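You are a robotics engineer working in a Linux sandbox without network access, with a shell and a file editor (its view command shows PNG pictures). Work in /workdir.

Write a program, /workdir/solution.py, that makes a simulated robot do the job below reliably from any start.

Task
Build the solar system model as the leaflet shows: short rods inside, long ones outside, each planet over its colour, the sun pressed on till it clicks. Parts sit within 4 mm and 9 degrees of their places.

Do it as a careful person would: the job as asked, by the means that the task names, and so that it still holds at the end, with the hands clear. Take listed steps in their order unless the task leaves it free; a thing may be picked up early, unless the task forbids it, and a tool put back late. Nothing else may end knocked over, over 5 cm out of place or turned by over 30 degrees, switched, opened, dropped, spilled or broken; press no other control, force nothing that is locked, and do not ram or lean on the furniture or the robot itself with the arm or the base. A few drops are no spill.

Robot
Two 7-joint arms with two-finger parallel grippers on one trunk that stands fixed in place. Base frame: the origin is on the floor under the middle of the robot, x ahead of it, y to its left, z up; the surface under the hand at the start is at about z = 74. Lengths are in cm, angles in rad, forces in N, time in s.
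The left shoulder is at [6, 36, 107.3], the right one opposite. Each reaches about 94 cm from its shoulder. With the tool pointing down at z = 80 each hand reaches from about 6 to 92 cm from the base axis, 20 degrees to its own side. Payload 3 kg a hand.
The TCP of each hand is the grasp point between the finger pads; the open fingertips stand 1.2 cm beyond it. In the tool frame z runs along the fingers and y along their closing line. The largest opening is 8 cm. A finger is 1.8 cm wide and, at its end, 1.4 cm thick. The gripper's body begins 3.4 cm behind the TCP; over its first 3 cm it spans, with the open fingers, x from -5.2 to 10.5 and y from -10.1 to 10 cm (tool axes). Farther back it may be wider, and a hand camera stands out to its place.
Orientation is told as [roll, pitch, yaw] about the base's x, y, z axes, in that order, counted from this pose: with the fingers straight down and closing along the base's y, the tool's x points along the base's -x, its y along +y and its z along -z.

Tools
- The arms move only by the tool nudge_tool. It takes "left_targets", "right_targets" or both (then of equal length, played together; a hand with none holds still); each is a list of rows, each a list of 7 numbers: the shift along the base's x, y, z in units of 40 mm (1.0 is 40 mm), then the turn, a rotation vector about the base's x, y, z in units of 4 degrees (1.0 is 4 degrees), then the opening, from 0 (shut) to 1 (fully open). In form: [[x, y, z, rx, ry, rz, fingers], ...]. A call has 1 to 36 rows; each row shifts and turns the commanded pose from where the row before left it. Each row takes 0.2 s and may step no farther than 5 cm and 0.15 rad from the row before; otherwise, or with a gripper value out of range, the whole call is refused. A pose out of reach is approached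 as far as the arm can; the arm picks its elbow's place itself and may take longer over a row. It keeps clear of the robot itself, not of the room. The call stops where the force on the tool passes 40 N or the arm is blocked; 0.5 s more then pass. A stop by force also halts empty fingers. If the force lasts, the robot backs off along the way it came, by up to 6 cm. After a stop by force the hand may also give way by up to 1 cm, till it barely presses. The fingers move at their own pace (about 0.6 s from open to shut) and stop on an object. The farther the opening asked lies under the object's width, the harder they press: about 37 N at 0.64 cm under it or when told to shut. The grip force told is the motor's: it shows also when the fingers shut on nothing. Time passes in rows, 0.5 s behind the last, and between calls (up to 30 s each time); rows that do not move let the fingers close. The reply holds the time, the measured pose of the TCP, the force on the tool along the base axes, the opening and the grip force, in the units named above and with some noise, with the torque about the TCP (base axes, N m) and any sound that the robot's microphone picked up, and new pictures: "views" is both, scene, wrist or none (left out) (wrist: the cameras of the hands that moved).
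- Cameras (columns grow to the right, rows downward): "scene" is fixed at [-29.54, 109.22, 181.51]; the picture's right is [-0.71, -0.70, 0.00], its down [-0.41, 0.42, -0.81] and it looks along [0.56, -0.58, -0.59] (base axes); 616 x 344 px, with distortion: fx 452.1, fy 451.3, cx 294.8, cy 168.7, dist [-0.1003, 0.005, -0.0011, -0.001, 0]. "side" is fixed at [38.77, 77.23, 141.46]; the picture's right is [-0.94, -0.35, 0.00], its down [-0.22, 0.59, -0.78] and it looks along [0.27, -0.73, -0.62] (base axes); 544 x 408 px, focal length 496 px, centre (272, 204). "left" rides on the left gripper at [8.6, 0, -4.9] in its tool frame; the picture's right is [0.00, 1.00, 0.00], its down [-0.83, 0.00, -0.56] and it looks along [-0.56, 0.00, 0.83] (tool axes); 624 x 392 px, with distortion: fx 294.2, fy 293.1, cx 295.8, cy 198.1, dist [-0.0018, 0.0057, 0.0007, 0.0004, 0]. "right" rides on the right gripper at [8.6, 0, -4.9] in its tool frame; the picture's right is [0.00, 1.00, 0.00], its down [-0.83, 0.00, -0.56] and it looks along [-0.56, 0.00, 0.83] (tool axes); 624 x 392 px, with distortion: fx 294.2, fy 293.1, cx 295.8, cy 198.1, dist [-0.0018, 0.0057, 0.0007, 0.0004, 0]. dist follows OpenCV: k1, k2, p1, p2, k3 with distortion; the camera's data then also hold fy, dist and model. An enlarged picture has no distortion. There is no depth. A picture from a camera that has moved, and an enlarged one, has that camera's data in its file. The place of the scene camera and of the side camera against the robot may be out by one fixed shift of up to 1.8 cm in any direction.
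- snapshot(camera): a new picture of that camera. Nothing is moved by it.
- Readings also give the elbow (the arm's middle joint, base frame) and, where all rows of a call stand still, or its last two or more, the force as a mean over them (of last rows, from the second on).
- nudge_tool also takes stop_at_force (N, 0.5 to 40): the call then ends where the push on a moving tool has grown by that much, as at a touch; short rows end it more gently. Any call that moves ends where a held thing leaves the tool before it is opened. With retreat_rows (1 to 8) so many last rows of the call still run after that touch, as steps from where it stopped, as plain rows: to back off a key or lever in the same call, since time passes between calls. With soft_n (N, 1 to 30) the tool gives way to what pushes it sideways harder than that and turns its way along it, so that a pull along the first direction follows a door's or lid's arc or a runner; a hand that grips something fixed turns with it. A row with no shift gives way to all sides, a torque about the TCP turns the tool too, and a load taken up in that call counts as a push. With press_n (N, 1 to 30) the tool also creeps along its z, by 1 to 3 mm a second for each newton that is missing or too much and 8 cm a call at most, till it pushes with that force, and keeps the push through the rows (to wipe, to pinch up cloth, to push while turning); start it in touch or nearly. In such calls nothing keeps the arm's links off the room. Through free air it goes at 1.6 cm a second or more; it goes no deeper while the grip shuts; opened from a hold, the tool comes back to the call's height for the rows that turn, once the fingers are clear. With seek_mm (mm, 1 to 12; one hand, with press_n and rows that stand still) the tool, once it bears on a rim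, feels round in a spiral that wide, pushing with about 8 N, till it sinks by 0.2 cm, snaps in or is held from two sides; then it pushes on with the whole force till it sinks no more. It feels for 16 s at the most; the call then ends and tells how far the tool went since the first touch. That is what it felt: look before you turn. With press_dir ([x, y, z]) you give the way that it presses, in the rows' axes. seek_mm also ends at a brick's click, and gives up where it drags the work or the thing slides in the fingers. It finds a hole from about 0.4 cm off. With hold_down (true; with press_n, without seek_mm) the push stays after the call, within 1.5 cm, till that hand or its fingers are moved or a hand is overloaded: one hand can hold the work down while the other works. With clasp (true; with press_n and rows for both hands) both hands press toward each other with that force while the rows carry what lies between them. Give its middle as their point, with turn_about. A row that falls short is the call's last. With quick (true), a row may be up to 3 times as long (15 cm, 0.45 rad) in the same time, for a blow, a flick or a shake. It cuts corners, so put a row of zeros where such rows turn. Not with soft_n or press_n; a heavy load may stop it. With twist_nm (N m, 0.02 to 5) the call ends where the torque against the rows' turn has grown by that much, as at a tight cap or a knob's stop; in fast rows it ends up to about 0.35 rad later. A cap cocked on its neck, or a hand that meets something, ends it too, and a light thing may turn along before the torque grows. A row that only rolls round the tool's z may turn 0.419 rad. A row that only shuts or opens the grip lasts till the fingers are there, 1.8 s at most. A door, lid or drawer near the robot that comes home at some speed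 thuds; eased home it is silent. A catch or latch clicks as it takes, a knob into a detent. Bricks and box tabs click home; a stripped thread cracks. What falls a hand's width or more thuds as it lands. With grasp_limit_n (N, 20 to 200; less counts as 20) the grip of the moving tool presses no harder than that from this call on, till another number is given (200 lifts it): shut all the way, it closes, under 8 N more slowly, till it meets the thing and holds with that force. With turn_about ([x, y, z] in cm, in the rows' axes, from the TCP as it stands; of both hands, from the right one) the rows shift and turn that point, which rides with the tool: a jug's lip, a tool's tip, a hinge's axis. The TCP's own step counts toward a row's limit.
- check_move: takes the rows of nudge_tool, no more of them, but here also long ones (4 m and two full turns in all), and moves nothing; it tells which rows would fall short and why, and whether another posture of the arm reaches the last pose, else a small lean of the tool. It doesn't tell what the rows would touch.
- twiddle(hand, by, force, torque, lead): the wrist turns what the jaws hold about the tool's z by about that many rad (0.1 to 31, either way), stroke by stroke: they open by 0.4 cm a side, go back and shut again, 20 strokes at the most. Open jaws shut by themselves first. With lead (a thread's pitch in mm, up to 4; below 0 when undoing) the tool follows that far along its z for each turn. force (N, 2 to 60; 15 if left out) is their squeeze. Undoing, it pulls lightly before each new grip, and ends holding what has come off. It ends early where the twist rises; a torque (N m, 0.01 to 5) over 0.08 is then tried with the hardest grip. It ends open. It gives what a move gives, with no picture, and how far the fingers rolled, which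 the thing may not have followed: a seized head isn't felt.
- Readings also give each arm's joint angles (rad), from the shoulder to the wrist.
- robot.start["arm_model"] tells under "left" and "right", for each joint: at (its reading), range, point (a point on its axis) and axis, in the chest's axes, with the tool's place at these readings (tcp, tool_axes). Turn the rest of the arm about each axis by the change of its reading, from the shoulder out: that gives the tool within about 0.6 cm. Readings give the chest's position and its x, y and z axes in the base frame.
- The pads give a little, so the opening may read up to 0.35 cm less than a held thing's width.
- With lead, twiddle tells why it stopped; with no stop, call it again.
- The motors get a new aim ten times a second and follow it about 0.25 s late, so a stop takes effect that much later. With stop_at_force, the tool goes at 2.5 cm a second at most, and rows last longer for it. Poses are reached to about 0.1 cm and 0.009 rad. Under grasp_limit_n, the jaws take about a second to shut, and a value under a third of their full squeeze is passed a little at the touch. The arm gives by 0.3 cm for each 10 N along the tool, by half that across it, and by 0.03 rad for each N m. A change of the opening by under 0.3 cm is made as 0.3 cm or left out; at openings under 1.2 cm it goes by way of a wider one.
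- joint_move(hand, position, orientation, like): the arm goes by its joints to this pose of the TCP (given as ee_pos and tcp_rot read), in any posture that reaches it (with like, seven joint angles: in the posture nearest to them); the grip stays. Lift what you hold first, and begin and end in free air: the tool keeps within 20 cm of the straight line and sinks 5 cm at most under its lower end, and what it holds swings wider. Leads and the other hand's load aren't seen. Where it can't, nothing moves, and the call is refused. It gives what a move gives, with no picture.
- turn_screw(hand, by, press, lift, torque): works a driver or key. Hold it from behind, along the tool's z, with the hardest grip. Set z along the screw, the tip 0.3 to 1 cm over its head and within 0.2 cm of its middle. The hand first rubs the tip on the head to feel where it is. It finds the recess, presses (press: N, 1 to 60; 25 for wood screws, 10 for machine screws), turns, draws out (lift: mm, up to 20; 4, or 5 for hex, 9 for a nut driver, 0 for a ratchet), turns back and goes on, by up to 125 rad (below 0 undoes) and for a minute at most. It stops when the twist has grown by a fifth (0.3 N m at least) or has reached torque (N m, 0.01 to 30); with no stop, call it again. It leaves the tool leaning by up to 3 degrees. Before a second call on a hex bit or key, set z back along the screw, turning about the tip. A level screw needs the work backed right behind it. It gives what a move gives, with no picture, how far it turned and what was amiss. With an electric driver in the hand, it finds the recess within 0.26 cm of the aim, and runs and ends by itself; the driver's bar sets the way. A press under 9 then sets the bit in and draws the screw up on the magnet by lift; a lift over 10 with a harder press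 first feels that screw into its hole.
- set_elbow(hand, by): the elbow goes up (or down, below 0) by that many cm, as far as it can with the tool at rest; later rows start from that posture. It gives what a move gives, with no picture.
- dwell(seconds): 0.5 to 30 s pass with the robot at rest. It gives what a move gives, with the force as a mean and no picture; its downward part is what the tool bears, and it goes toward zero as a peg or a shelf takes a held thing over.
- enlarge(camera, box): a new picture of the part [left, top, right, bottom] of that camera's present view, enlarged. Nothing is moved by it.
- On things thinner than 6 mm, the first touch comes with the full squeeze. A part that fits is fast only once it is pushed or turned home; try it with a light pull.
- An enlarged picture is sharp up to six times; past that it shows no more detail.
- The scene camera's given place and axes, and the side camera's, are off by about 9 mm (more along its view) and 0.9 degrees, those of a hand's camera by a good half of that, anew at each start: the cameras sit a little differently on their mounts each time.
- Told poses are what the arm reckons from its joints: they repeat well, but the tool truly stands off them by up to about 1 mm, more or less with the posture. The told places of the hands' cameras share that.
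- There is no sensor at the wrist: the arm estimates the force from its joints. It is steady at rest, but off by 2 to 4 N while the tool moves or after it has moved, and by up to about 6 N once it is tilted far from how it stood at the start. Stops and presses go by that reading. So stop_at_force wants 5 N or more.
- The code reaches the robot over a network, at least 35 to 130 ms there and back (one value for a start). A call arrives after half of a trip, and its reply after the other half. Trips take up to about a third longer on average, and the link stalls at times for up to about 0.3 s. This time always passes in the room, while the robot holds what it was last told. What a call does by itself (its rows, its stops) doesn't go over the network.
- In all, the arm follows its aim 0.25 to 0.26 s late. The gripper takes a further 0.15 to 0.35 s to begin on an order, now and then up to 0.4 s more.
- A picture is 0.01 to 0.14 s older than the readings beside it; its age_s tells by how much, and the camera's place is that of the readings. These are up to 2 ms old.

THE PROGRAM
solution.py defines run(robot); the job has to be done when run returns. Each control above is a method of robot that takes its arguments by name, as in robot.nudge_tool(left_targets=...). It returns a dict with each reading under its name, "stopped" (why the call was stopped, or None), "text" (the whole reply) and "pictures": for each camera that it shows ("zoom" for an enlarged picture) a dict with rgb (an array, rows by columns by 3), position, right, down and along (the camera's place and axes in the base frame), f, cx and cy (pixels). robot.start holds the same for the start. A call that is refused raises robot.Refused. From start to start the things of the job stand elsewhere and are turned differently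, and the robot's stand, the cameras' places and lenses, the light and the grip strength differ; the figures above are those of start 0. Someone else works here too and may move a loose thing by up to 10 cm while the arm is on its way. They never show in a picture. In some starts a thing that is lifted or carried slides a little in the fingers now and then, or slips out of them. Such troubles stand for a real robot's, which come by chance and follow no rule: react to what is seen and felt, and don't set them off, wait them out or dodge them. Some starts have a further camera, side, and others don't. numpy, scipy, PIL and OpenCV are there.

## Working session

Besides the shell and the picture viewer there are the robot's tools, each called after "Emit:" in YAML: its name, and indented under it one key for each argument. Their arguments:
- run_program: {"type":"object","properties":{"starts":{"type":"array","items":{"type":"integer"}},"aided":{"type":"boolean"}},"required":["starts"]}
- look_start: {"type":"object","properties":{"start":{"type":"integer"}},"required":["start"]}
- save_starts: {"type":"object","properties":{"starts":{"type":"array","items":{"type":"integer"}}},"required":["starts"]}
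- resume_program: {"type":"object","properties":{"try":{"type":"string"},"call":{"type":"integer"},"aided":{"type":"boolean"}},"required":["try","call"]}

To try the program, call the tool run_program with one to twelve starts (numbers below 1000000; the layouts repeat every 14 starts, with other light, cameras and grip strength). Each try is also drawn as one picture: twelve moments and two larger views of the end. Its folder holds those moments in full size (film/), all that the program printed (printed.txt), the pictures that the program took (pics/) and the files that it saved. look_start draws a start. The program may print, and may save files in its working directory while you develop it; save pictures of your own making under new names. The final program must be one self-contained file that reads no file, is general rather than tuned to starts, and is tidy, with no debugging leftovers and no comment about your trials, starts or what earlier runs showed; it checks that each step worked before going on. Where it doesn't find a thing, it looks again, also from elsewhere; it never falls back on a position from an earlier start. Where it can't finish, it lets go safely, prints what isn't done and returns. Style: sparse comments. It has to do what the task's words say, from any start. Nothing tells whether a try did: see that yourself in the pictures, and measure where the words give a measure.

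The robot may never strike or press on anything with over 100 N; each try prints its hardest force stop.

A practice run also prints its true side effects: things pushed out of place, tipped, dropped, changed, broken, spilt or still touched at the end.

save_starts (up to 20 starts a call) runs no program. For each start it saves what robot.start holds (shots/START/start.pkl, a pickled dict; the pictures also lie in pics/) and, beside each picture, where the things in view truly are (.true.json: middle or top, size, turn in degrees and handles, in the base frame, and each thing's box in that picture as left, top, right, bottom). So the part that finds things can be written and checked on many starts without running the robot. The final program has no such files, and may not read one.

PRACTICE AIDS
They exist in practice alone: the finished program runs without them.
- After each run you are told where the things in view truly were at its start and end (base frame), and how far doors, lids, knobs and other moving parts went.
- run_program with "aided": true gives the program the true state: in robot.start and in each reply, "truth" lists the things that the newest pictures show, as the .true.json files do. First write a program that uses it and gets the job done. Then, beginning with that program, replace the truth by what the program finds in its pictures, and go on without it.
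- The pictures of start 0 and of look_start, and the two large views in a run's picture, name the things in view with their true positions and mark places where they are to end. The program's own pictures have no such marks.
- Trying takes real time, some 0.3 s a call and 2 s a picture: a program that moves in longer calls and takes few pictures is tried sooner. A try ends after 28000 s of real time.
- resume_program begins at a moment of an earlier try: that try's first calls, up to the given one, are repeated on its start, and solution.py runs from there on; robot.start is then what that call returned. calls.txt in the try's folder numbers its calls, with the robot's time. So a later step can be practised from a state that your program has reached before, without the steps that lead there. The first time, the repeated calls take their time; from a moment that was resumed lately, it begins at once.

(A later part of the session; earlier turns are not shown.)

```bash
cd /workdir && cat src/d_fit.py src/e_base.py src/f_parts.py
```

```text
# ---------------------------------------------------------------- fitting shapes to edges

def any_edge(profile):
    return dist(profile[:, 2:], profile[:, :-2]) / (0.012 * profile[:, 1:-1].sum(-1) + 2.0)


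def dark_edge(profile):
    grey = np.log(np.maximum(profile.sum(-1), 0) + 30)
    return 13 * np.maximum(grey[:, 2:] - grey[:, :-2], 0)


def line_on_navy(profile):
    grey = profile.sum(-1)
    side = np.pad(grey, ((0, 0), (5, 5)), mode="edge")
    navy = np.median(profile[..., 2] - 1.02 * profile[..., 0], axis=1) > 0
    return (np.maximum(grey - np.maximum(side[:, :-10], side[:, 10:]), 0) * navy[:, None])[:, 1:-1] / 5


@dataclass
class Edge:
    """Points on an outline, the outline's direction there and the way out of the shape."""
    points: np.ndarray
    along: np.ndarray
    outward: np.ndarray
    response: object = any_edge
    in_front: bool = False


# The outlines take one pose or an array of them.

def circle(centre, radius, n, axis=UP):
    out = around(axis + 0 * centre, n)
    return Edge(centre[..., None, :] + radius * out, np.cross(axis[..., None, :], out), out)


def ball_outline(shot, centre, radius, n=48):
    way = centre - shot.pos
    near = np.minimum((radius / dist(way)) ** 2, 0.9)[..., None]
    return circle(centre - near * way, radius * np.sqrt(1 - near[..., None]), n, unit(way))


def rod_outline(shot, foot, axis, begin, length, n=12):
    """The sides of a rod from begin cm over its foot on, its top, and its foot's end if that lies bare."""
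    foot, axis = (v[..., None, :] for v in np.broadcast_arrays(foot, axis))
    way = foot - shot.pos
    way = way - axis * (way * axis).sum(-1, keepdims=True)
    near = np.minimum((ROD_R / np.maximum(dist(way), 1e-6)) ** 2, 1)[..., None]
    side = unit(np.cross(axis, way))
    out = np.repeat([1, -1], n)[:, None] * side
    t = np.tile(np.linspace(begin + 0.15, length - 0.15, n), 2)[:, None]
    edges = [Edge(foot + t * axis - near * way + ROD_R * np.sqrt(1 - near) * out, axis + 0 * out, out)]
    for t, sign in ((length - 0.07, 1), (0.07, -1))[:1 if begin else 2]:
        end = foot + t * axis
        facing = sign * ((shot.pos - end) * axis).sum(-1, keepdims=True) > 0
        a = np.linspace(0.15, np.pi - 0.15, n)[:, None]
        a = np.where(facing, 2 * a, -a)
        out = np.cos(a) * side + np.sin(a) * unit(way)
        edges.append(Edge(end + ROD_R * out, np.cross(axis, out), out))
    return edges


def holder_outline(foot, n=24):
    return [circle(foot + HOLDER_H * UP, radius, k) for radius, k in ((HOLDER_R - 0.02, n), (RIM_R - 0.02, n // 2))]


def hidden(shot, points, balls=()):
    """Whether the camera's own fingers or one of the balls (x, y, z, r) lie before the points."""
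    eye = shot.to_tool(shot.pos)
    way = shot.to_tool(points) - eye
    way = np.where(np.abs(way) < 1e-6, 1e-6, way)
    covered = np.zeros(points.shape[:-1], bool)
    middles, halves, _ = gripper_boxes(shot.width)
    for middle, half in zip(middles[6:], halves[6:] + 0.08):
        a, b = (middle - half - eye) / way, (middle + half - eye) / way
        near, far = np.minimum(a, b).max(-1), np.maximum(a, b).min(-1)
        covered |= (near < far) & (near < 1) & (far > 0)
    if len(balls):
        reach = balls[:, :3] - shot.pos
        along = unit(points - shot.pos) @ reach.T
        covered |= ((dist(reach) ** 2 - along ** 2 < balls[:, 3] ** 2) & (along > 0)
                    & (along < dist(points, shot.pos)[..., None])).any(-1)
    return covered


def agreement(shot, edges):
    """How well the picture's edges run along the outline, from -1 to 1."""
    if shot.slopes is None:
        logs = cv2.GaussianBlur(np.log(np.maximum(shot.soft, 0) + 20), (0, 0), 0.5 * shot.grain) * shot.grain
        gx, gy = (cv2.Sobel(logs, -1, *order, scale=1 / 8) for order in ((1, 0), (0, 1)))
        xx, yy, xy = (gx * gx).sum(-1), (gy * gy).sum(-1), (gx * gy).sum(-1)
        shot.slopes = np.stack([yy - xx, -2 * xy], -1) / (xx + yy + 0.018 ** 2)[..., None]
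    points, along = (np.concatenate([getattr(e, name) for e in edges], -2) for name in ("points", "along"))
    uv = shot.project(points)
    tx, ty = np.moveaxis(unit(shot.project(points + 0.02 * along) - uv), -1, 0)
    slopes, seen = shot.pixels(uv, shot.slopes), shot.inside(uv)
    value = slopes[..., 0] * (tx * tx - ty * ty) + 2 * slopes[..., 1] * tx * ty
    return (value * seen).sum(-1) / np.maximum(seen.sum(-1), 0.7 * seen.shape[-1])


def trace(shot, edge, span, balls):
    """Seeks the picture's edge across the outline. Gives places, normals, weights and what is in view."""
    uv = shot.project(edge.points)
    tangent = unit(shot.project(edge.points + 0.01 * edge.along) - uv)
    normal = tangent[:, ::-1] * [1, -1]
    normal *= np.sign(((shot.project(edge.points + 0.01 * edge.outward) - uv) * normal).sum(-1, keepdims=True))
    steps = np.arange(-span - 3, span + 3.01, 0.5)
    line = uv[:, None] + shot.grain * steps[:, None] * normal[:, None]
    strength = edge.response(sum(shot.pixels(line + k * shot.grain * tangent[:, None]) for k in (-1, 0, 1)) / 3)
    steps = steps[1:-1]
    k = (strength * np.exp(-0.7 * (steps / span) ** 2) * (np.abs(steps) <= span)).argmax(1).clip(1, len(steps) - 2)
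    a, b, c = (strength[np.arange(len(k)), k + j] for j in (-1, 0, 1))
    seen = shot.inside(uv, 3) & (edge.in_front or ~hidden(shot, edge.points, balls))
    peak = (b >= a) & (b >= c) & seen
    offset = steps[k] + 0.25 * (a - c) / np.minimum(a - 2 * b + c, -1e-6) * peak
    return uv + shot.grain * offset[:, None] * normal, normal / shot.grain, peak * np.clip(b - 0.5, 0, 1), seen


def fit_edges(shots, outline, start, spread, spans, balls=()):
    """Fits x so that the edges outline(x, shot) lie on the pictures' edges. Gives x and the share that then does."""
    x, start, share = np.array(start, float), np.array(start, float), 0.0
    for span in spans:
        marks = [[np.concatenate(part) for part in zip(*(trace(shot, e, span, balls) for e in outline(x, shot)))]
                 for shot in shots]
        weight, seen = (np.concatenate([mark[i] for mark in marks]) for i in (2, 3))

        def misses(y):
            points = [np.concatenate([e.points for e in outline(y, shot)]) for shot in shots]
            return np.concatenate([((shot.project(p) - mark[0]) * mark[1]).sum(-1)
                                   for shot, p, mark in zip(shots, points, marks)])

        def cost(y):
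            miss = misses(y) / max(0.25 * span, 0.5)
            return np.r_[np.sign(miss) * np.sqrt(weight * np.log1p(miss ** 2)), (y - start) / spread]

        x = least_squares(cost, x, x_scale=spread, max_nfev=10, ftol=1e-4).x
        share = (weight * (np.abs(misses(x)) < max(0.8, 0.4 * span))).sum() / max(seen.sum(), 16)
    return x, share


# ---------------------------------------------------------------- the camera's mount, from the finger pads

def pad_outline(shot):
    front, top, heel, back = 0.88, 1.05, -0.45, shot.width / 2 + 0.88
    inner, t = shot.width / 2 + 0.15, np.linspace(0.08, 0.92, 12)[:, None]
    points, along, outward = [], [], []
    for mirror in np.array([[1, 1, 1], [1, -1, 1]]):
        for a, b, out in np.array([((front, back, heel), (front, back, top), (0, 1, 0)),
                                   ((front, back - 0.06, heel), (-front, back - 0.06, heel), (0, 1, 0)),
                                   ((front, inner, top), (front, back, top), (0, 0, 1)),
                                   ((-front, inner, heel + 0.05), (-front, back - 0.1, heel + 0.05), (-1, 0, 0))]) * mirror:
            points.append(a + t * (b - a))
            along.append(0 * t + unit(b - a))
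            outward.append(0 * t + out)
    points, along, outward = (np.concatenate(part) @ shot.tool[1].T for part in (points, along, outward))
    return Edge(shot.tool[0] + points, along, outward, dark_edge, True)


def mount_from_pads(shot):
    pads = pad_outline(shot.correct(np.zeros(6)))
    shifts = grid(*[np.arange(-1.5, 1.51, 0.1)] * 3)
    grey = np.log(np.maximum(shot.soft.sum(-1), 0) + 30)
    moved, out = pads.points[::2] - (shifts @ shot.tool[1].T)[:, None], 0.1 * pads.outward[::2]
    contrast = shot.colours(moved + out, grey) - shot.colours(moved - out, grey)
    start = np.r_[shifts[contrast.clip(-0.3, 0.9).mean(1).argmax()], 0, 0, 0]
    return fit_edges([shot], lambda x, s: [pad_outline(s.correct(x))], start, [0.5] * 3 + [0.006] * 3, (4, 2.5, 1.5))[0]


# ---------------------------------------------------------------- the base: x, y, z of its plate, and its turn

def sockets(base):
    a = SOCKET_TURNS + base[3]
    return base[:3] + np.c_[ORBITS * np.cos(a), ORBITS * np.sin(a), 0 * a]


def with_base(point, old, new):
    """Where a point of the base lies if the base is at new instead of old."""
    return new[:3] + about(2, new[3] - old[3]) @ (point - old[:3])


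def base_balls(base):
    return np.concatenate([chain(base[:3], base[:3] + (POST_H + PIN_H - 0.6) * UP, POST_R)]
                          + [chain(s + 0.3 * UP, s + (SOCKET_H - 0.5) * UP, SOCKET_R + 0.05) for s in sockets(base)])


def base_outline(base):
    out, few = ring(72), np.tile(ring(16), (8, 1))
    lines = base[:3] + ((ORBITS - 0.025)[:, None, None] * out).reshape(-1, 3)
    out = np.tile(out, (8, 1))
    return [Edge(lines, np.cross(UP, out), out, line_on_navy),
            Edge(np.repeat(sockets(base), 16, 0) + SPOT_R * few, np.cross(UP, few), few)]


def fit_base(shot, base, balls=(), spans=(4, 2, 1.5)):
    balls = np.r_[base_balls(base), np.reshape(balls, (-1, 4))]
    return fit_edges([shot], lambda x, s: base_outline(x), base, [0.5, 0.5, 0.4, 0.02], spans, balls)


def find_base(shot, level):
    """Finds the navy disc, then its orbit lines, then the turn of its coloured spots."""
    blue = np.clip(8 * np.log((shot.soft[..., 2] + 5) / (shot.soft[..., 0] + 5)) - 0.5, -1, 1)

    def mean(image, points):
        uv = shot.project(points)
        return (shot.pixels(uv, image) * shot.inside(uv)).mean(-1)

    around = np.arange(-30, 30.1, 0.6)
    centres = grid(shot.pos[0] + around, shot.pos[1] + around, [level])[:, None]
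    centre = centres[(2 * mean(blue, centres + np.r_[ring(40) * 14.2, ring(20) * 9.5])
                      - mean(blue, centres + ring(40) * 16.5)).argmax(), 0]
    grey = shot.soft.sum(-1)
    ridge = np.clip(grey - cv2.GaussianBlur(grey, (0, 0), 2.0), -8, 8) * (blue > 0)
    lines = (ORBITS[:, None, None] * ring(24)).reshape(-1, 3)
    slide = (centre - shot.pos) / (centre - shot.pos)[2]
    steps = grid(*[np.arange(-1.6, 1.61, 0.12)] * 2, np.arange(-2.5, 2.51, 0.5))
    centres = (centre + steps * [1, 1, 0] + steps[:, 2:] * slide)[:, None]
    centre = centres[mean(ridge, centres + lines).argmax(), 0]
    bases = [np.r_[centre, a] for a in np.radians(np.arange(-180, 180))]
    spots = np.array([(sockets(b)[:, None] + np.r_[1.05 * ring(8), 0.6 * ring(8) + SOCKET_H * UP]).reshape(-1, 3) for b in bases])
    navy = np.median(shot.colours(centre + 10.7 * ring(60)), 0)
    marked = np.minimum(dist(np.log((shot.soft + 15) / (navy + 15))), 0.6)
    return fit_base(shot, bases[mean(marked, spots).argmax()])


def calibrate(shots, bases):
    """The camera's true place on its hand: the pads fix it near by, the level plate fixes its tilt."""
    def outline(x, shot):
        k = 6 + 4 * shots.index(shot)
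        return [pad_outline(shot.correct(x[:6]))] + base_outline(x[k:k + 4])

    start = np.r_[shots[0].fix, np.ravel(bases)]
    spread = np.r_[[0.5] * 3, [0.01] * 3, [1, 1, 1, 0.03] * len(shots)]
    x, _ = fit_edges(shots, outline, start, spread, (2.5, 1.5, 1.5), base_balls(bases[0]))
    return x[:6], x[6:].reshape(-1, 4)


# ---------------------------------------------------------------- the parts and the table

@dataclass(eq=False)
class Part:
    """A rod or a ball. Its foot (lower end, or the flat with the hole) lies drop cm from its middle, against axis."""
    name: str
    radius: float
    drop: float
    tint: tuple = None
    depth: float = SOCKET_H
    pos: np.ndarray = None
    axis: np.ndarray = None
    spot: object = None
    inspected: bool = False
    true_axis: bool = True
    last: np.ndarray = None
    skin: tuple = None

    @property
    def is_rod(self):
        return self.tint is None

    @property
    def foot(self):
        return self.pos - self.drop * self.axis

    @property
    def width(self):
        return 2 * (RING_R if self.name == "Saturn" else self.radius)

    @property
    def tilt(self):
        return angle(self.axis, UP)

    @property
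    def grip(self):
        """How far up the axis from the middle the fingers take it."""
        return self.drop - 0.7 if self.is_rod else -RING_DROP if self.name == "Saturn" else 0.0

    def balls(self, pos=None, axis=None):
        pos, axis = (self.pos, self.axis) if pos is None else (pos, axis)
        if self.is_rod:
            return chain(pos - (self.drop - 0.3) * axis, pos + (self.drop - 0.3) * axis, ROD_R + 0.05)
        body = np.r_[pos, self.radius][None]
        if self.name == "Saturn":
            return np.r_[body, np.c_[circle(pos - RING_DROP * axis, RING_R - 0.45, 20, axis).points, np.full(20, 0.5)]]
        return body


@dataclass(eq=False)
class Spot:
    """Where a part can rest: a socket, holder, rod or pin with its top's middle, or a flat place."""
    kind: str
    top: np.ndarray
    index: int = None
    emptied: bool = False

    @property
    def on_base(self):
        return self.kind in ("socket", "rod", "pin")

    def nests(self, part):
        """A ball lies in the mouth of a socket or holder at any tilt."""
        return self.kind in ("socket", "holder") and not part.is_rod

    def depth(self, part):
        return 0.0 if self.nests(part) else {"socket": SOCKET_H, "holder": HOLDER_H, "flat": 0.0}.get(self.kind, part.depth)

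    def seat(self, part):
        """The part's middle when it rests here."""
        return self.top + UP * (np.sqrt(part.radius ** 2 - RIM_R ** 2) if self.nests(part) else part.drop - self.depth(part))


BANDED = ("Jupiter", "Saturn", "Uranus", "Neptune")


def kit():
    """The sun, the planets and the rods. A tint is log(red/green), log(blue/green) and log(green), each against the mat's."""
    return [Part("the sun", 2.9, 2.7, (0.3, -0.85, -0.15), PIN_H),
            Part("Mercury", 1.1, 0.8, (-0.19, 0.32, -0.3), 1.2), Part("Venus", 1.45, 1.25, (-0.08, -0.33, 0.13), 1.7),
            Part("Earth", 1.6, 1.4, (-0.87, 0.58, -0.17), 1.8), Part("Mars", 1.25, 1.05, (0.7, 0.1, -0.95), 1.4),
            Part("Jupiter", 2.6, 2.4, (0.055, 0.0, -0.15), 1.8), Part("Saturn", 2.0, 1.8, (-0.08, -0.01, 0.15), 1.8),
            Part("Uranus", 1.85, 1.65, (-0.85, 0.33, 0.04), 1.8), Part("Neptune", 1.75, 1.55, (-0.48, 1.18, -0.8), 1.8),
            *(Part(name, ROD_R, length / 2, inspected=True) for name, length in [("a short rod", SHORT)] * 4 + [("a long rod", LONG)] * 4)]


def tint_of(rgb):
    r, g, b = np.moveaxis(np.log(np.maximum(rgb, 0) + 10), -1, 0)
    return np.stack([r - g, b - g, g], -1)


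def mat_tint(shot, base):
    points = base[:3] - BASE_H * UP + np.r_[ring(90) * (BASE_R + 3), ring(90) * (BASE_R + 6)]
    tints = tint_of(shot.colours(points[shot.inside(shot.project(points))]))
    warmth = tints[:, 0] - tints[:, 1]
    return np.median(tints[warmth > np.percentile(warmth, 85) - 0.12], 0)


class Table:
    """What is known of the work place."""
    STEP = 0.2

    def __init__(self, base, shots):
        self.base, self.parts, self.holders, self.pegs = base, [], [], np.zeros((0, 4))
        self.pin = Spot("pin", base[:3] + (POST_H + PIN_H) * UP)
        self.sockets = [Spot("socket", foot + SOCKET_H * UP, k) for k, foot in enumerate(sockets(base))]
        self.rods = [Spot("rod", foot + (SHORT if k < 4 else LONG) * UP, k) for k, foot in enumerate(sockets(base))]
        self.level = base[2] - BASE_H - MAT_H
        self.corner = base[:2] - [32, 66]
        self.shape = (int(52 / self.STEP), int(132 / self.STEP))
        self.cells = self.corner + self.STEP * grid(*map(np.arange, self.shape))
        points = np.c_[self.cells, np.full(len(self.cells), self.level + MAT_H)]
        votes = 10.0 * (dist(self.cells, base[:2]) < BASE_R + 1)
        for shot in shots:
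            off = dist(tint_of(shot.colours(points))[:, :2], shot.mat[:2])
            votes += np.where(off < 0.17, 1, -1) * (shot.inside(shot.project(points)) & ~hidden(shot, points))
        mat, box = (votes > 0).astype(np.uint8).reshape(self.shape), np.ones((41, 41), np.uint8)
        self.mat = cv2.morphologyEx(cv2.morphologyEx(mat, cv2.MORPH_CLOSE, box), cv2.MORPH_OPEN, box)

    def ground(self, points):
        cell = np.clip(np.round((points[..., :2] - self.corner) / self.STEP).astype(int), 0, np.subtract(self.shape, 1))
        return np.where(dist(points[..., :2], self.base[:2]) < BASE_R, self.base[2],
                        self.level + MAT_H * self.mat[cell[..., 0], cell[..., 1]])

    def balls(self, without=None):
        """All that stands on the table, as balls."""
        holders = [chain(h.top - 0.9 * UP, h.top - 1.5 * UP, HOLDER_R + 0.15) for h in self.holders]
        parts = [p.balls() for p in self.parts if p is not without and p.pos is not None]
        return np.concatenate([base_balls(self.base), self.pegs] + holders + parts)

    def part_at(self, spot):
        return next((p for p in self.parts if p.spot is spot), None)

    def move_base(self, base):
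        for spot in [self.pin] + self.sockets + self.rods:
            spot.top = with_base(spot.top, self.base, base)
        for part in self.parts:
            if part.spot and part.spot.on_base:
                part.pos = part.spot.seat(part)
        self.base = base

    def flat_spots(self, part, near, count):
        """Free places well inside the mat or the plate, the nearest first."""
        cells = grid(*(c + np.arange(0, n * self.STEP, 1.5) for c, n in zip(self.corner, self.shape)))
        ground = self.ground(cells)
        even = (self.ground(cells[:, None] + 3.0 * ring(12)[:, :2]) == ground[:, None]).all(1)
        points = np.c_[cells, ground][even & (ground > self.level) & (cells[:, 0] < self.base[0] + 6)]
        balls = self.balls(part)
        free = (dist(points[:, None, :2], balls[:, :2]) - balls[:, 3]).min(1) - part.width / 2
        cost = dist(points[:, :2], near[:2]) + 60 / np.maximum(free, 0.01) + 1e3 * (free < 1.5)
        spots = []
        while len(spots) < count and cost.min() < 1e3:
            spots.append(Spot("flat", points[cost.argmin()]))
            cost += 1e3 * (dist(points, spots[-1].top) < 6)
        return spots
```

```bash
cd /workdir && cat src/g_find.py src/h_close.py src/i_plan.py
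```

```text
# ---------------------------------------------------------------- finding things on the table

def tint_match(shot, part, centres):
    """From 0 to 1. The worst third of the face does not count on a small ball, since its hole may show."""
    way = centres - shot.pos
    face = np.concatenate([k * around(way, 8) for k in (0.35, 0.6, 0.78)], 1)
    colours = shot.colours(centres[:, None] + part.radius * face)

    def misfit(rgb):
        off = tint_of(rgb) - shot.mat - part.tint
        return (dist(off[..., :2]) / (0.05 + 0.16 * dist(part.tint[:2]))) ** 2 + (off[..., 2] / 0.35) ** 2

    best = misfit(colours.mean(1))
    if part.radius < 1.8:
        best = np.minimum(best, np.sort(misfit(colours), 1)[:, :12].mean(1) + 0.5)
    return np.exp(-0.25 * best)


def ball_score(shot, part, centres):
    rim = tint_of(shot.colours(centres[:, None] + 0.75 * part.radius * ring(3)))[..., :2] - shot.mat[:2]
    likely = dist(rim, part.tint[:2]).min(1) < 0.15 + 0.4 * dist(part.tint[:2])
    score = np.zeros(len(centres))
    if likely.any():
        score[likely] = tint_match(shot, part, centres[likely])
    likely = score > 0.3
    if likely.any():
        score[likely] *= agreement(shot, [ball_outline(shot, centres[likely], part.radius, 20)])
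    return score * likely


def woody(shot, points):
    return np.exp(-(dist(tint_of(shot.colours(points).mean(-2))[..., :2], shot.mat[:2]) / 0.2) ** 4)


def holder_score(shot, feet):
    return agreement(shot, holder_outline(feet, 14)) * woody(shot, feet[:, None] + HOLDER_H * UP + 0.8 * ring(6))


def peg_score(shot, feet):
    top = feet + PEG_H * UP
    glint = np.log(shot.colours(top).sum(-1) + 30) - np.log(shot.colours(circle(top, 0.6, 8).points).sum(-1).mean(-1) + 30)
    return agreement(shot, [circle(top, 0.36, 8)]) * woody(shot, top[:, None]) * (glint > 0.03)


def peaks(table, shots, height, score, allowed, count=1, apart=2.0):
    """The best places on the table for score(shot, points), as a mean over the pictures that show them."""
    points = np.c_[table.cells, table.ground(table.cells) + height]
    total, weight = np.zeros(len(points)), np.full(len(points), 0.12)
    for shot in shots:
        steep = -unit(points - shot.pos)[:, 2]
        index = np.flatnonzero(allowed & (steep > 0.7) & shot.inside(shot.project(points), 10))
        index = index[~hidden(shot, points[index])]
        if len(index):
            value = np.zeros(len(points), np.float32)
            value[index] = score(shot, points[index])
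            total[index] += steep[index] ** 3 * cv2.dilate(value.reshape(table.shape), np.ones((3, 3))).ravel()[index]
            weight[index] += steep[index] ** 3
    total = cv2.GaussianBlur((total / weight).reshape(table.shape), (0, 0), 0.7).ravel()
    found = []
    for _ in range(count):
        best = total.argmax()
        found.append((total[best], points[best]))
        total = total * (dist(table.cells, table.cells[best]) > apart)
    return found


def measure_holder(shot, foot):
    feet = foot + grid(span_of(0.7, 0.04), span_of(0.7, 0.04), [0])
    score = agreement(shot, holder_outline(feet))
    return feet[score.argmax()], score.max()


def standing_rod(shot, foot):
    """The length of the rod that stands at foot, or 0."""
    feet = foot + grid(span_of(0.3, 0.05), span_of(0.3, 0.05), [0])
    short, long = (rod_score(shot, feet, UP, length - 3.0, length).max() for length in (SHORT, LONG))
    return LONG if long > max(0.3, 0.6 * short) else SHORT if short > 0.33 else 0


# ---------------------------------------------------------------- measuring one thing from near by

def measure_ball(shot, part, guess, normal, reach, slack):
    """Seeks the ball within reach in a plane through guess, and slack off it. Gives its middle and a score."""
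    way = unit(guess - shot.pos)
    steps = grid(span_of(reach, 0.06), span_of(reach, 0.06), span_of(slack, min(slack, 0.3)))
    centres = guess + steps[:, :2] @ np.array(across(normal)) + steps[:, 2:] * way
    score = agreement(shot, [ball_outline(shot, centres, part.radius, 32)]) - 0.1 * np.abs(steps[:, 2])
    centre, frame = centres[score.argmax()], np.array([*across(way), way])
    x, _ = fit_edges([shot], lambda x, s: [ball_outline(s, centre + x @ frame, part.radius)], np.zeros(3),
                     [0.2, 0.2, min(slack / 6, 0.1)], (2.5, 1.5))
    centre = centre + x @ frame
    return centre, score.max() * min(2 * tint_match(shot, part, centre[None])[0], 1)


def hole_of(shot, part, centre):
    """The way from the ball's middle to its hole, if that shows: a dark disc in a pale rim."""
    ways = globe(int(1500 * part.radius ** 2))
    ways = ways[(ways * unit(shot.pos - centre - part.drop * ways)).sum(-1) > 0.4]
    mouth, out = (centre + part.drop * ways)[:, None], around(ways, 12)
    grey = np.log(np.maximum(shot.soft.sum(-1), 0) + 30)
    bore = shot.colours(mouth - 0.1 * ways[:, None] + 0.25 * out, grey)
    rim = mouth + (0.72 if part.name == "the sun" else 0.6) * out
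    pale = dist(tint_of(shot.colours(rim).mean(1))[:, :2] - shot.mat[:2], (-0.1, 0.15))
    score = np.percentile(shot.colours(rim, grey), 20, axis=1) - np.percentile(bore, 80, axis=1) - np.maximum(pale - 0.15, 0)
    return ways[score.argmax()], score.max()


def bands_of(shot, part, centre):
    """The axis of a banded ball (either way round), if its bands show clearly."""
    ways = globe(12000)
    points = centre + part.radius * ways
    keep = ((ways * unit(shot.pos - points)).sum(-1) > 0.55) & shot.inside(shot.project(points), 6) & ~hidden(shot, points)
    ways, points = ways[keep], points[keep]
    logs = np.log(np.maximum(shot.soft, 0) + 20)
    size = shot.fx * part.radius / dist(centre, shot.pos)
    detail = (cv2.GaussianBlur(logs, (0, 0), size / 80) - cv2.GaussianBlur(logs, (0, 0), size / 25)).sum(-1)
    along = sum((shot.colours(points + 0.02 * a, detail) - shot.colours(points - 0.02 * a, detail))[:, None] * np.cross(ways, a)
                for a in across(ways))
    weight = np.minimum(dist(along) / np.percentile(dist(along), 75), 1) ** 2
    along, trust = unit(along), weight
    for _ in range(6):
        axis = np.linalg.eigh((along * trust[:, None]).T @ along)[1][:, 0]
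        trust = weight / (1 + (along @ axis / 0.15) ** 2)
    return axis, trust.sum() / weight.sum()


def axis_of(shot, part, centre, believed):
    """The ball's axis as far as the picture tells it, else None."""
    hole, contrast = hole_of(shot, part, centre)
    axis = -hole if contrast > 0.35 else None
    if part.name in BANDED:
        pole, share = bands_of(shot, part, centre)
        if share > 0.5:
            facing = pole @ unit(shot.pos - centre)
            hint = axis if axis is not None else facing * pole if abs(facing) > 0.7 else believed
            axis = pole if pole @ hint > 0 else -pole
    return axis


def markings(shot, part, centre):
    """The picture of a ball without its shading, and where that holds."""
    rows, cols = shot.rgb.shape[:2]
    rays = shot.ray(grid(np.arange(rows), np.arange(cols))[:, ::-1].astype(float))
    face = (dist(np.cross(rays, centre - shot.pos)) < 0.9 * part.radius).reshape(rows, cols, 1).astype(np.float32)
    size = shot.fx * part.radius / dist(centre, shot.pos)
    logs = np.log(np.maximum(shot.soft, 0) + 20) * face
    fine, coarse = (cv2.GaussianBlur(logs, (0, 0), size * k) / (cv2.GaussianBlur(face, (0, 0), size * k)[..., None] + 1e-4)
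                    for k in (0.025, 0.08))
    return np.tanh((fine - coarse) / 0.05) * face


def skin_of(shot, part, centre):
    """Directions from the ball's middle, and its markings there."""
    ways = globe(2000)
    points = centre + part.radius * ways
    ways = ways[((ways * unit(shot.pos - points)).sum(-1) > 0.55) & ~hidden(shot, points)]
    return ways, shot.colours(centre + part.radius * ways, markings(shot, part, centre))


def roll_of(shot, part, centre, ways, marks):
    """The turn that lays a remembered skin on the ball as it shows now, and how well it then fits."""
    image, best = markings(shot, part, centre), np.eye(3)
    for half, step in ((0.55, 0.061), (0.06, 0.015)):
        vectors = grid(*[span_of(half, step)] * 3)
        vectors = vectors[dist(vectors) < 1.1 * half]
        turns = turn(vectors) @ best
        turned = ways @ turns.transpose(0, 2, 1)
        points = centre + part.radius * turned
        seen = (((turned * unit(shot.pos - points)).sum(-1) > 0.48) & shot.inside(shot.project(points)))[..., None]
        now = shot.colours(points, image) * seen
        score = (now * marks).sum((1, 2)) / np.sqrt(((now ** 2).sum((1, 2)) + 5) * ((seen * marks ** 2).sum((1, 2)) + 5))
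        best = turns[(score - 0.1 * dist(vectors)).argmax()]
    return best, score.max()


def rod_score(shot, feet, axes, begin, length):
    """Seen end-on, a rod's sides and foot lie behind its top and count for nothing."""
    sides, top, *foot = (agreement(shot, [edge]) for edge in rod_outline(shot, feet, axes, begin, length))
    tops = feet + length * axes
    apart = np.radians(angle(tops - shot.pos, feet + begin * axes - shot.pos)) * dist(tops, shot.pos) / ROD_R
    shown = np.clip(apart - 0.5, 0, 1)
    return (top + shown * (sides + sum(foot)) + (1 - shown) * 0.35 * (1 + len(foot))) / (2 + len(foot))


def measure_rod(shot, part, top, axis, begin, moves, spread):
    """Tries the rod at each move (a shift of its top, then a change of its axis), and refines the best one."""
    length = 2 * part.drop
    tops, axes = top + moves[:, :3], unit(axis + moves[:, 3:])
    score = rod_score(shot, tops - length * axes, axes, begin, length)
    k = (score - 0.08 * np.minimum(dist(moves[:, :3]) + length * dist(moves[:, 3:]), 1)).argmax()

    def pose(x):
        move = moves[k] + x @ spread
        new = unit(axis + move[3:])
        return top + move[:3] - length * new, new

    x, _ = fit_edges([shot], lambda x, s: rod_outline(s, *pose(x), begin, length, 16), np.zeros(len(spread)),
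                     np.ones(len(spread)), (2.5, 1.5))
    foot, axis = pose(x)
    return foot + part.drop * axis, axis, score[k]


# ---------------------------------------------------------------- choosing a hand and how it leans

HEADINGS, LEANS = grid(np.arange(-180, 180, 7.5), np.arange(-50, 66, 5.0)).T
ATTITUDES = attitude(HEADINGS, LEANS)
LOOK_HEIGHT = 4.5


def clearance(table, pos, rot, width, balls):
    """For each pose, the gripper's least distance from the balls, the ground and the leaflet behind the base."""
    rim = np.c_[table.base[:3] - 0.9 * UP + (BASE_R - 0.8) * ring(72), np.full(72, 0.9)]
    balls = np.r_[balls, rim]
    balls = balls[dist(balls[:, None, :3], pos[::4]).min(1) < 20]
    local = (balls[:, :3] - pos[:, None]) @ rot
    gap = (gripper_gap(local, width) - balls[:, 3]).min(1, initial=9)
    own = gripper_points(width, 3)
    points = pos[:, None] + own @ rot.transpose(0, 2, 1)
    over = points[..., 2] - table.ground(points) + np.where(own[:, 2] > -2.3, 2.0, -0.2)
    before = table.base[0] + BASE_R + 2 + 0.3 * (points[..., 2] - table.level) - points[..., 0]
    return np.minimum(gap, np.minimum(over, before).min(1))


def tips_lift(table, pos, rot, width, floor=-np.inf):
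    """How much higher the tool has to be for its fingertips to stay off the ground."""
    tips = grid([-0.85, 0.85], np.outer([-1, 1], [width / 2 - 0.8, width / 2 + 1.4]).ravel(), [1.17])
    tips = pos[..., None, :] + tips @ np.swapaxes(rot, -1, -2)
    return np.maximum(np.maximum(table.ground(tips), floor) + 0.15 - tips[..., 2], 0).max(-1)


def screened(eyes, target, radius, balls):
    """Whether something bulky stands between each eye and a ball of that radius at target."""
    balls = balls[balls[:, 3] > 0.6]
    way = (target - eyes)[..., None, :]
    share = np.maximum(((balls[:, :3] - eyes[..., None, :]) * way).sum(-1) / dist(way) ** 2, 0)
    miss = dist(eyes[..., None, :] + share[..., None] * way, balls[:, :3])
    return ((miss < balls[:, 3] + share * radius) & (share < 1 - radius / dist(way))).any(-1)


def nest_floor(part, middle):
    return -np.inf if part.is_rod else middle[2] - part.radius + 0.1


@dataclass
class Plan:
    cost: float
    arm: Arm
    part: Part
    spot: Spot
    take: np.ndarray
    leave: np.ndarray
    early: float


class Planner:
    """Weighs the attitudes of each hand for taking a part and for leaving it at a spot."""

    def __init__(self, table, arms, shunned):
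        self.table, self.arms, self.shunned, self.known = table, arms, shunned, {}

    def costs(self, arm, part, point, floor, opening, rise):
        """The cost of each attitude with the pads at point, for a hand that comes straight down."""
        key = (arm.side, part, opening, *np.round(point, 2))
            pos = point - ATTITUDES @ POCKET
            lift = tips_lift(self.table, pos, ATTITUDES, opening, floor)
            pos = pos + lift[:, None] * UP
            cost = arm.strain(pos, ATTITUDES) + 4 * lift ** 2 + np.where(lift > (1.0 if part.is_rod else 0.8), np.inf, 0)
            ok = np.isfinite(cost)
            if ok.any():
                balls = self.table.balls(part)
                others = balls[dist(balls[:, :2], point[:2]) > 0.45]
                wrist = arm.posture(pos[ok], ATTITUDES[ok])[2]
                gap = (dist(wrist[:, None], balls[:, :3]) - balls[:, 3]).min(1) - 7
                for height in np.linspace(0, rise, 4):
                    gap = np.minimum(gap, clearance(self.table, pos[ok] + height * UP, ATTITUDES[ok], opening, others))
                cost[ok] += np.where(gap > 0.2, 2.5 / np.maximum(gap, 0.2) ** 1.3, np.inf)
            self.known[key] = cost + ((LEANS - 25) / 35) ** 2

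    def take_costs(self, arm, part, pos, axis):
        cost = self.costs(arm, part, pos + part.grip * axis, nest_floor(part, pos), part.width + 1.3, LOOK_HEIGHT).copy()
        eyes = pos + part.grip * axis + LOOK_HEIGHT * UP + ATTITUDES @ arm.mount[0]
        cost += 8 * screened(eyes, pos, 0.8 * part.radius, self.table.balls(part))
        if part.is_rod or part.name == "Saturn":
            cost[np.abs(ATTITUDES[:, :, 1] @ axis) > 0.08] = np.inf
        if part.is_rod:
            cost[ATTITUDES[:, :, 2] @ axis > -0.25] = np.inf
        for side, place, rot in self.shunned:
            if side == arm.side and dist(place, pos) < 1:
                cost += 6 * (np.einsum("nij,ij->n", ATTITUDES, rot) > 2.8)
        return cost

    def leave_costs(self, arm, part, spot):
        """Also how far over its seat the part is let go: a crowded place is left early, once the part is guided."""
        seat, depth = spot.seat(part), spot.depth(part)
        choices = np.array([0.15, depth - 0.6] if depth > 1 and spot.kind != "pin" else [0.0])
        cost = np.array([self.costs(arm, part, seat + (part.grip + early) * UP, nest_floor(part, seat), part.width + 0.6,
                                    LOOK_HEIGHT) + 1.5 * (early > 0.2) for early in choices])
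        return cost.min(0), choices[cost.argmin(0)]

    def plans(self, part, spot, pos=None, axis=None):
        """The best plan of each hand for each lean, from where the part is or from the pose given."""
        holding = [arm for arm in self.arms if arm.held is part and pos is None]
        pos, axis = (part.pos, part.axis) if pos is None else (pos, axis)
        found = []
        for arm in holding or self.arms:
            if max(dist(pos, arm.shoulder), dist(spot.top, arm.shoulder)) > 96:
                continue
            takes, take, leans = ((arm.rot[None], np.zeros(1), np.zeros(1)) if holding
                                  else (ATTITUDES, self.take_costs(arm, part, pos, axis), LEANS))
            leave, early = self.leave_costs(arm, part, spot)
            i, j = np.flatnonzero(np.isfinite(take)), np.flatnonzero(np.isfinite(leave))
            tilt = np.degrees(np.arccos(np.clip((axis @ takes[i]) @ ATTITUDES[j, 2].T, -1, 1)))
            rim = np.degrees(np.arccos(min(part.drop / part.radius, 1)))
            if spot.nests(part):
                least = 68 if part.name == "Saturn" else rim + np.degrees(np.arcsin(RIM_R / part.radius)) + 6
                most = 180 if holding else angle(axis, UP) - 20
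                extra = np.where((tilt > least) & (tilt < most), np.maximum(tilt - 60, 0) / 5, np.inf)
            else:
                extra = np.where(tilt < (0.5 * rim if spot.kind == "flat" else 9 if holding else 4.5), tilt / 2.5, np.inf)
            swung = angle(takes[i, None, :, 1], ATTITUDES[j, :, 1])
            total = take[i, None] + leave[j] + extra + (swung / 150) ** 2 + dist(pos, spot.top) / 12
            for lean in np.unique(leans[i]) if len(j) else ():
                rows = np.flatnonzero(leans[i] == lean)
                row, col = np.unravel_index(total[rows].argmin(), (len(rows), len(j)))
                found.append(Plan(total[rows[row], col], arm, part, spot, takes[i[rows[row]]], ATTITUDES[j[col]], early[j[col]]))
        return [plan for plan in found if np.isfinite(plan.cost)]

    def stations(self, part, near, flat):
        if flat:
            return self.table.flat_spots(part, near, 5)
        free = [s for s in self.table.holders + self.table.sockets if self.table.part_at(s) in (None, part)]
        return sorted(free, key=lambda s: dist(s.top, near))[:5]

    def next_moves(self, parts, goal):
        """Moves that bring one of the parts to the goal, or on its way there; the best first."""
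        moves = [m for p in parts if p.is_rod or p.true_axis for m in self.plans(p, goal)]
        if min((m.cost for m in moves), default=np.inf) > 20:
            part = min(parts, key=lambda p: dist(p.pos, goal.top) + p.tilt)
            middle = np.r_[self.table.base[0] - 12, 0.3 * self.table.base[1], self.table.base[2]]
            flat = not part.is_rod
            spots = self.stations(part, middle, flat) + ([] if part.true_axis else self.stations(part, part.pos, flat))
            for spot in spots:
                if spot is not goal and not (part.true_axis and dist(spot.seat(part), part.pos) < 1):
                    first = self.plans(part, spot)
                    then = min((m.cost for m in self.plans(part, goal, spot.seat(part), UP)), default=40) if first else 0
                    moves += [replace(m, cost=m.cost + then + 3) for m in first if then < 40 or not part.true_axis]
            if flat and not part.true_axis:
                moves += [replace(m, cost=m.cost + 45) for s in self.stations(part, part.pos, False) for m in self.plans(part, s)]
        return sorted(moves, key=lambda m: m.cost)
```

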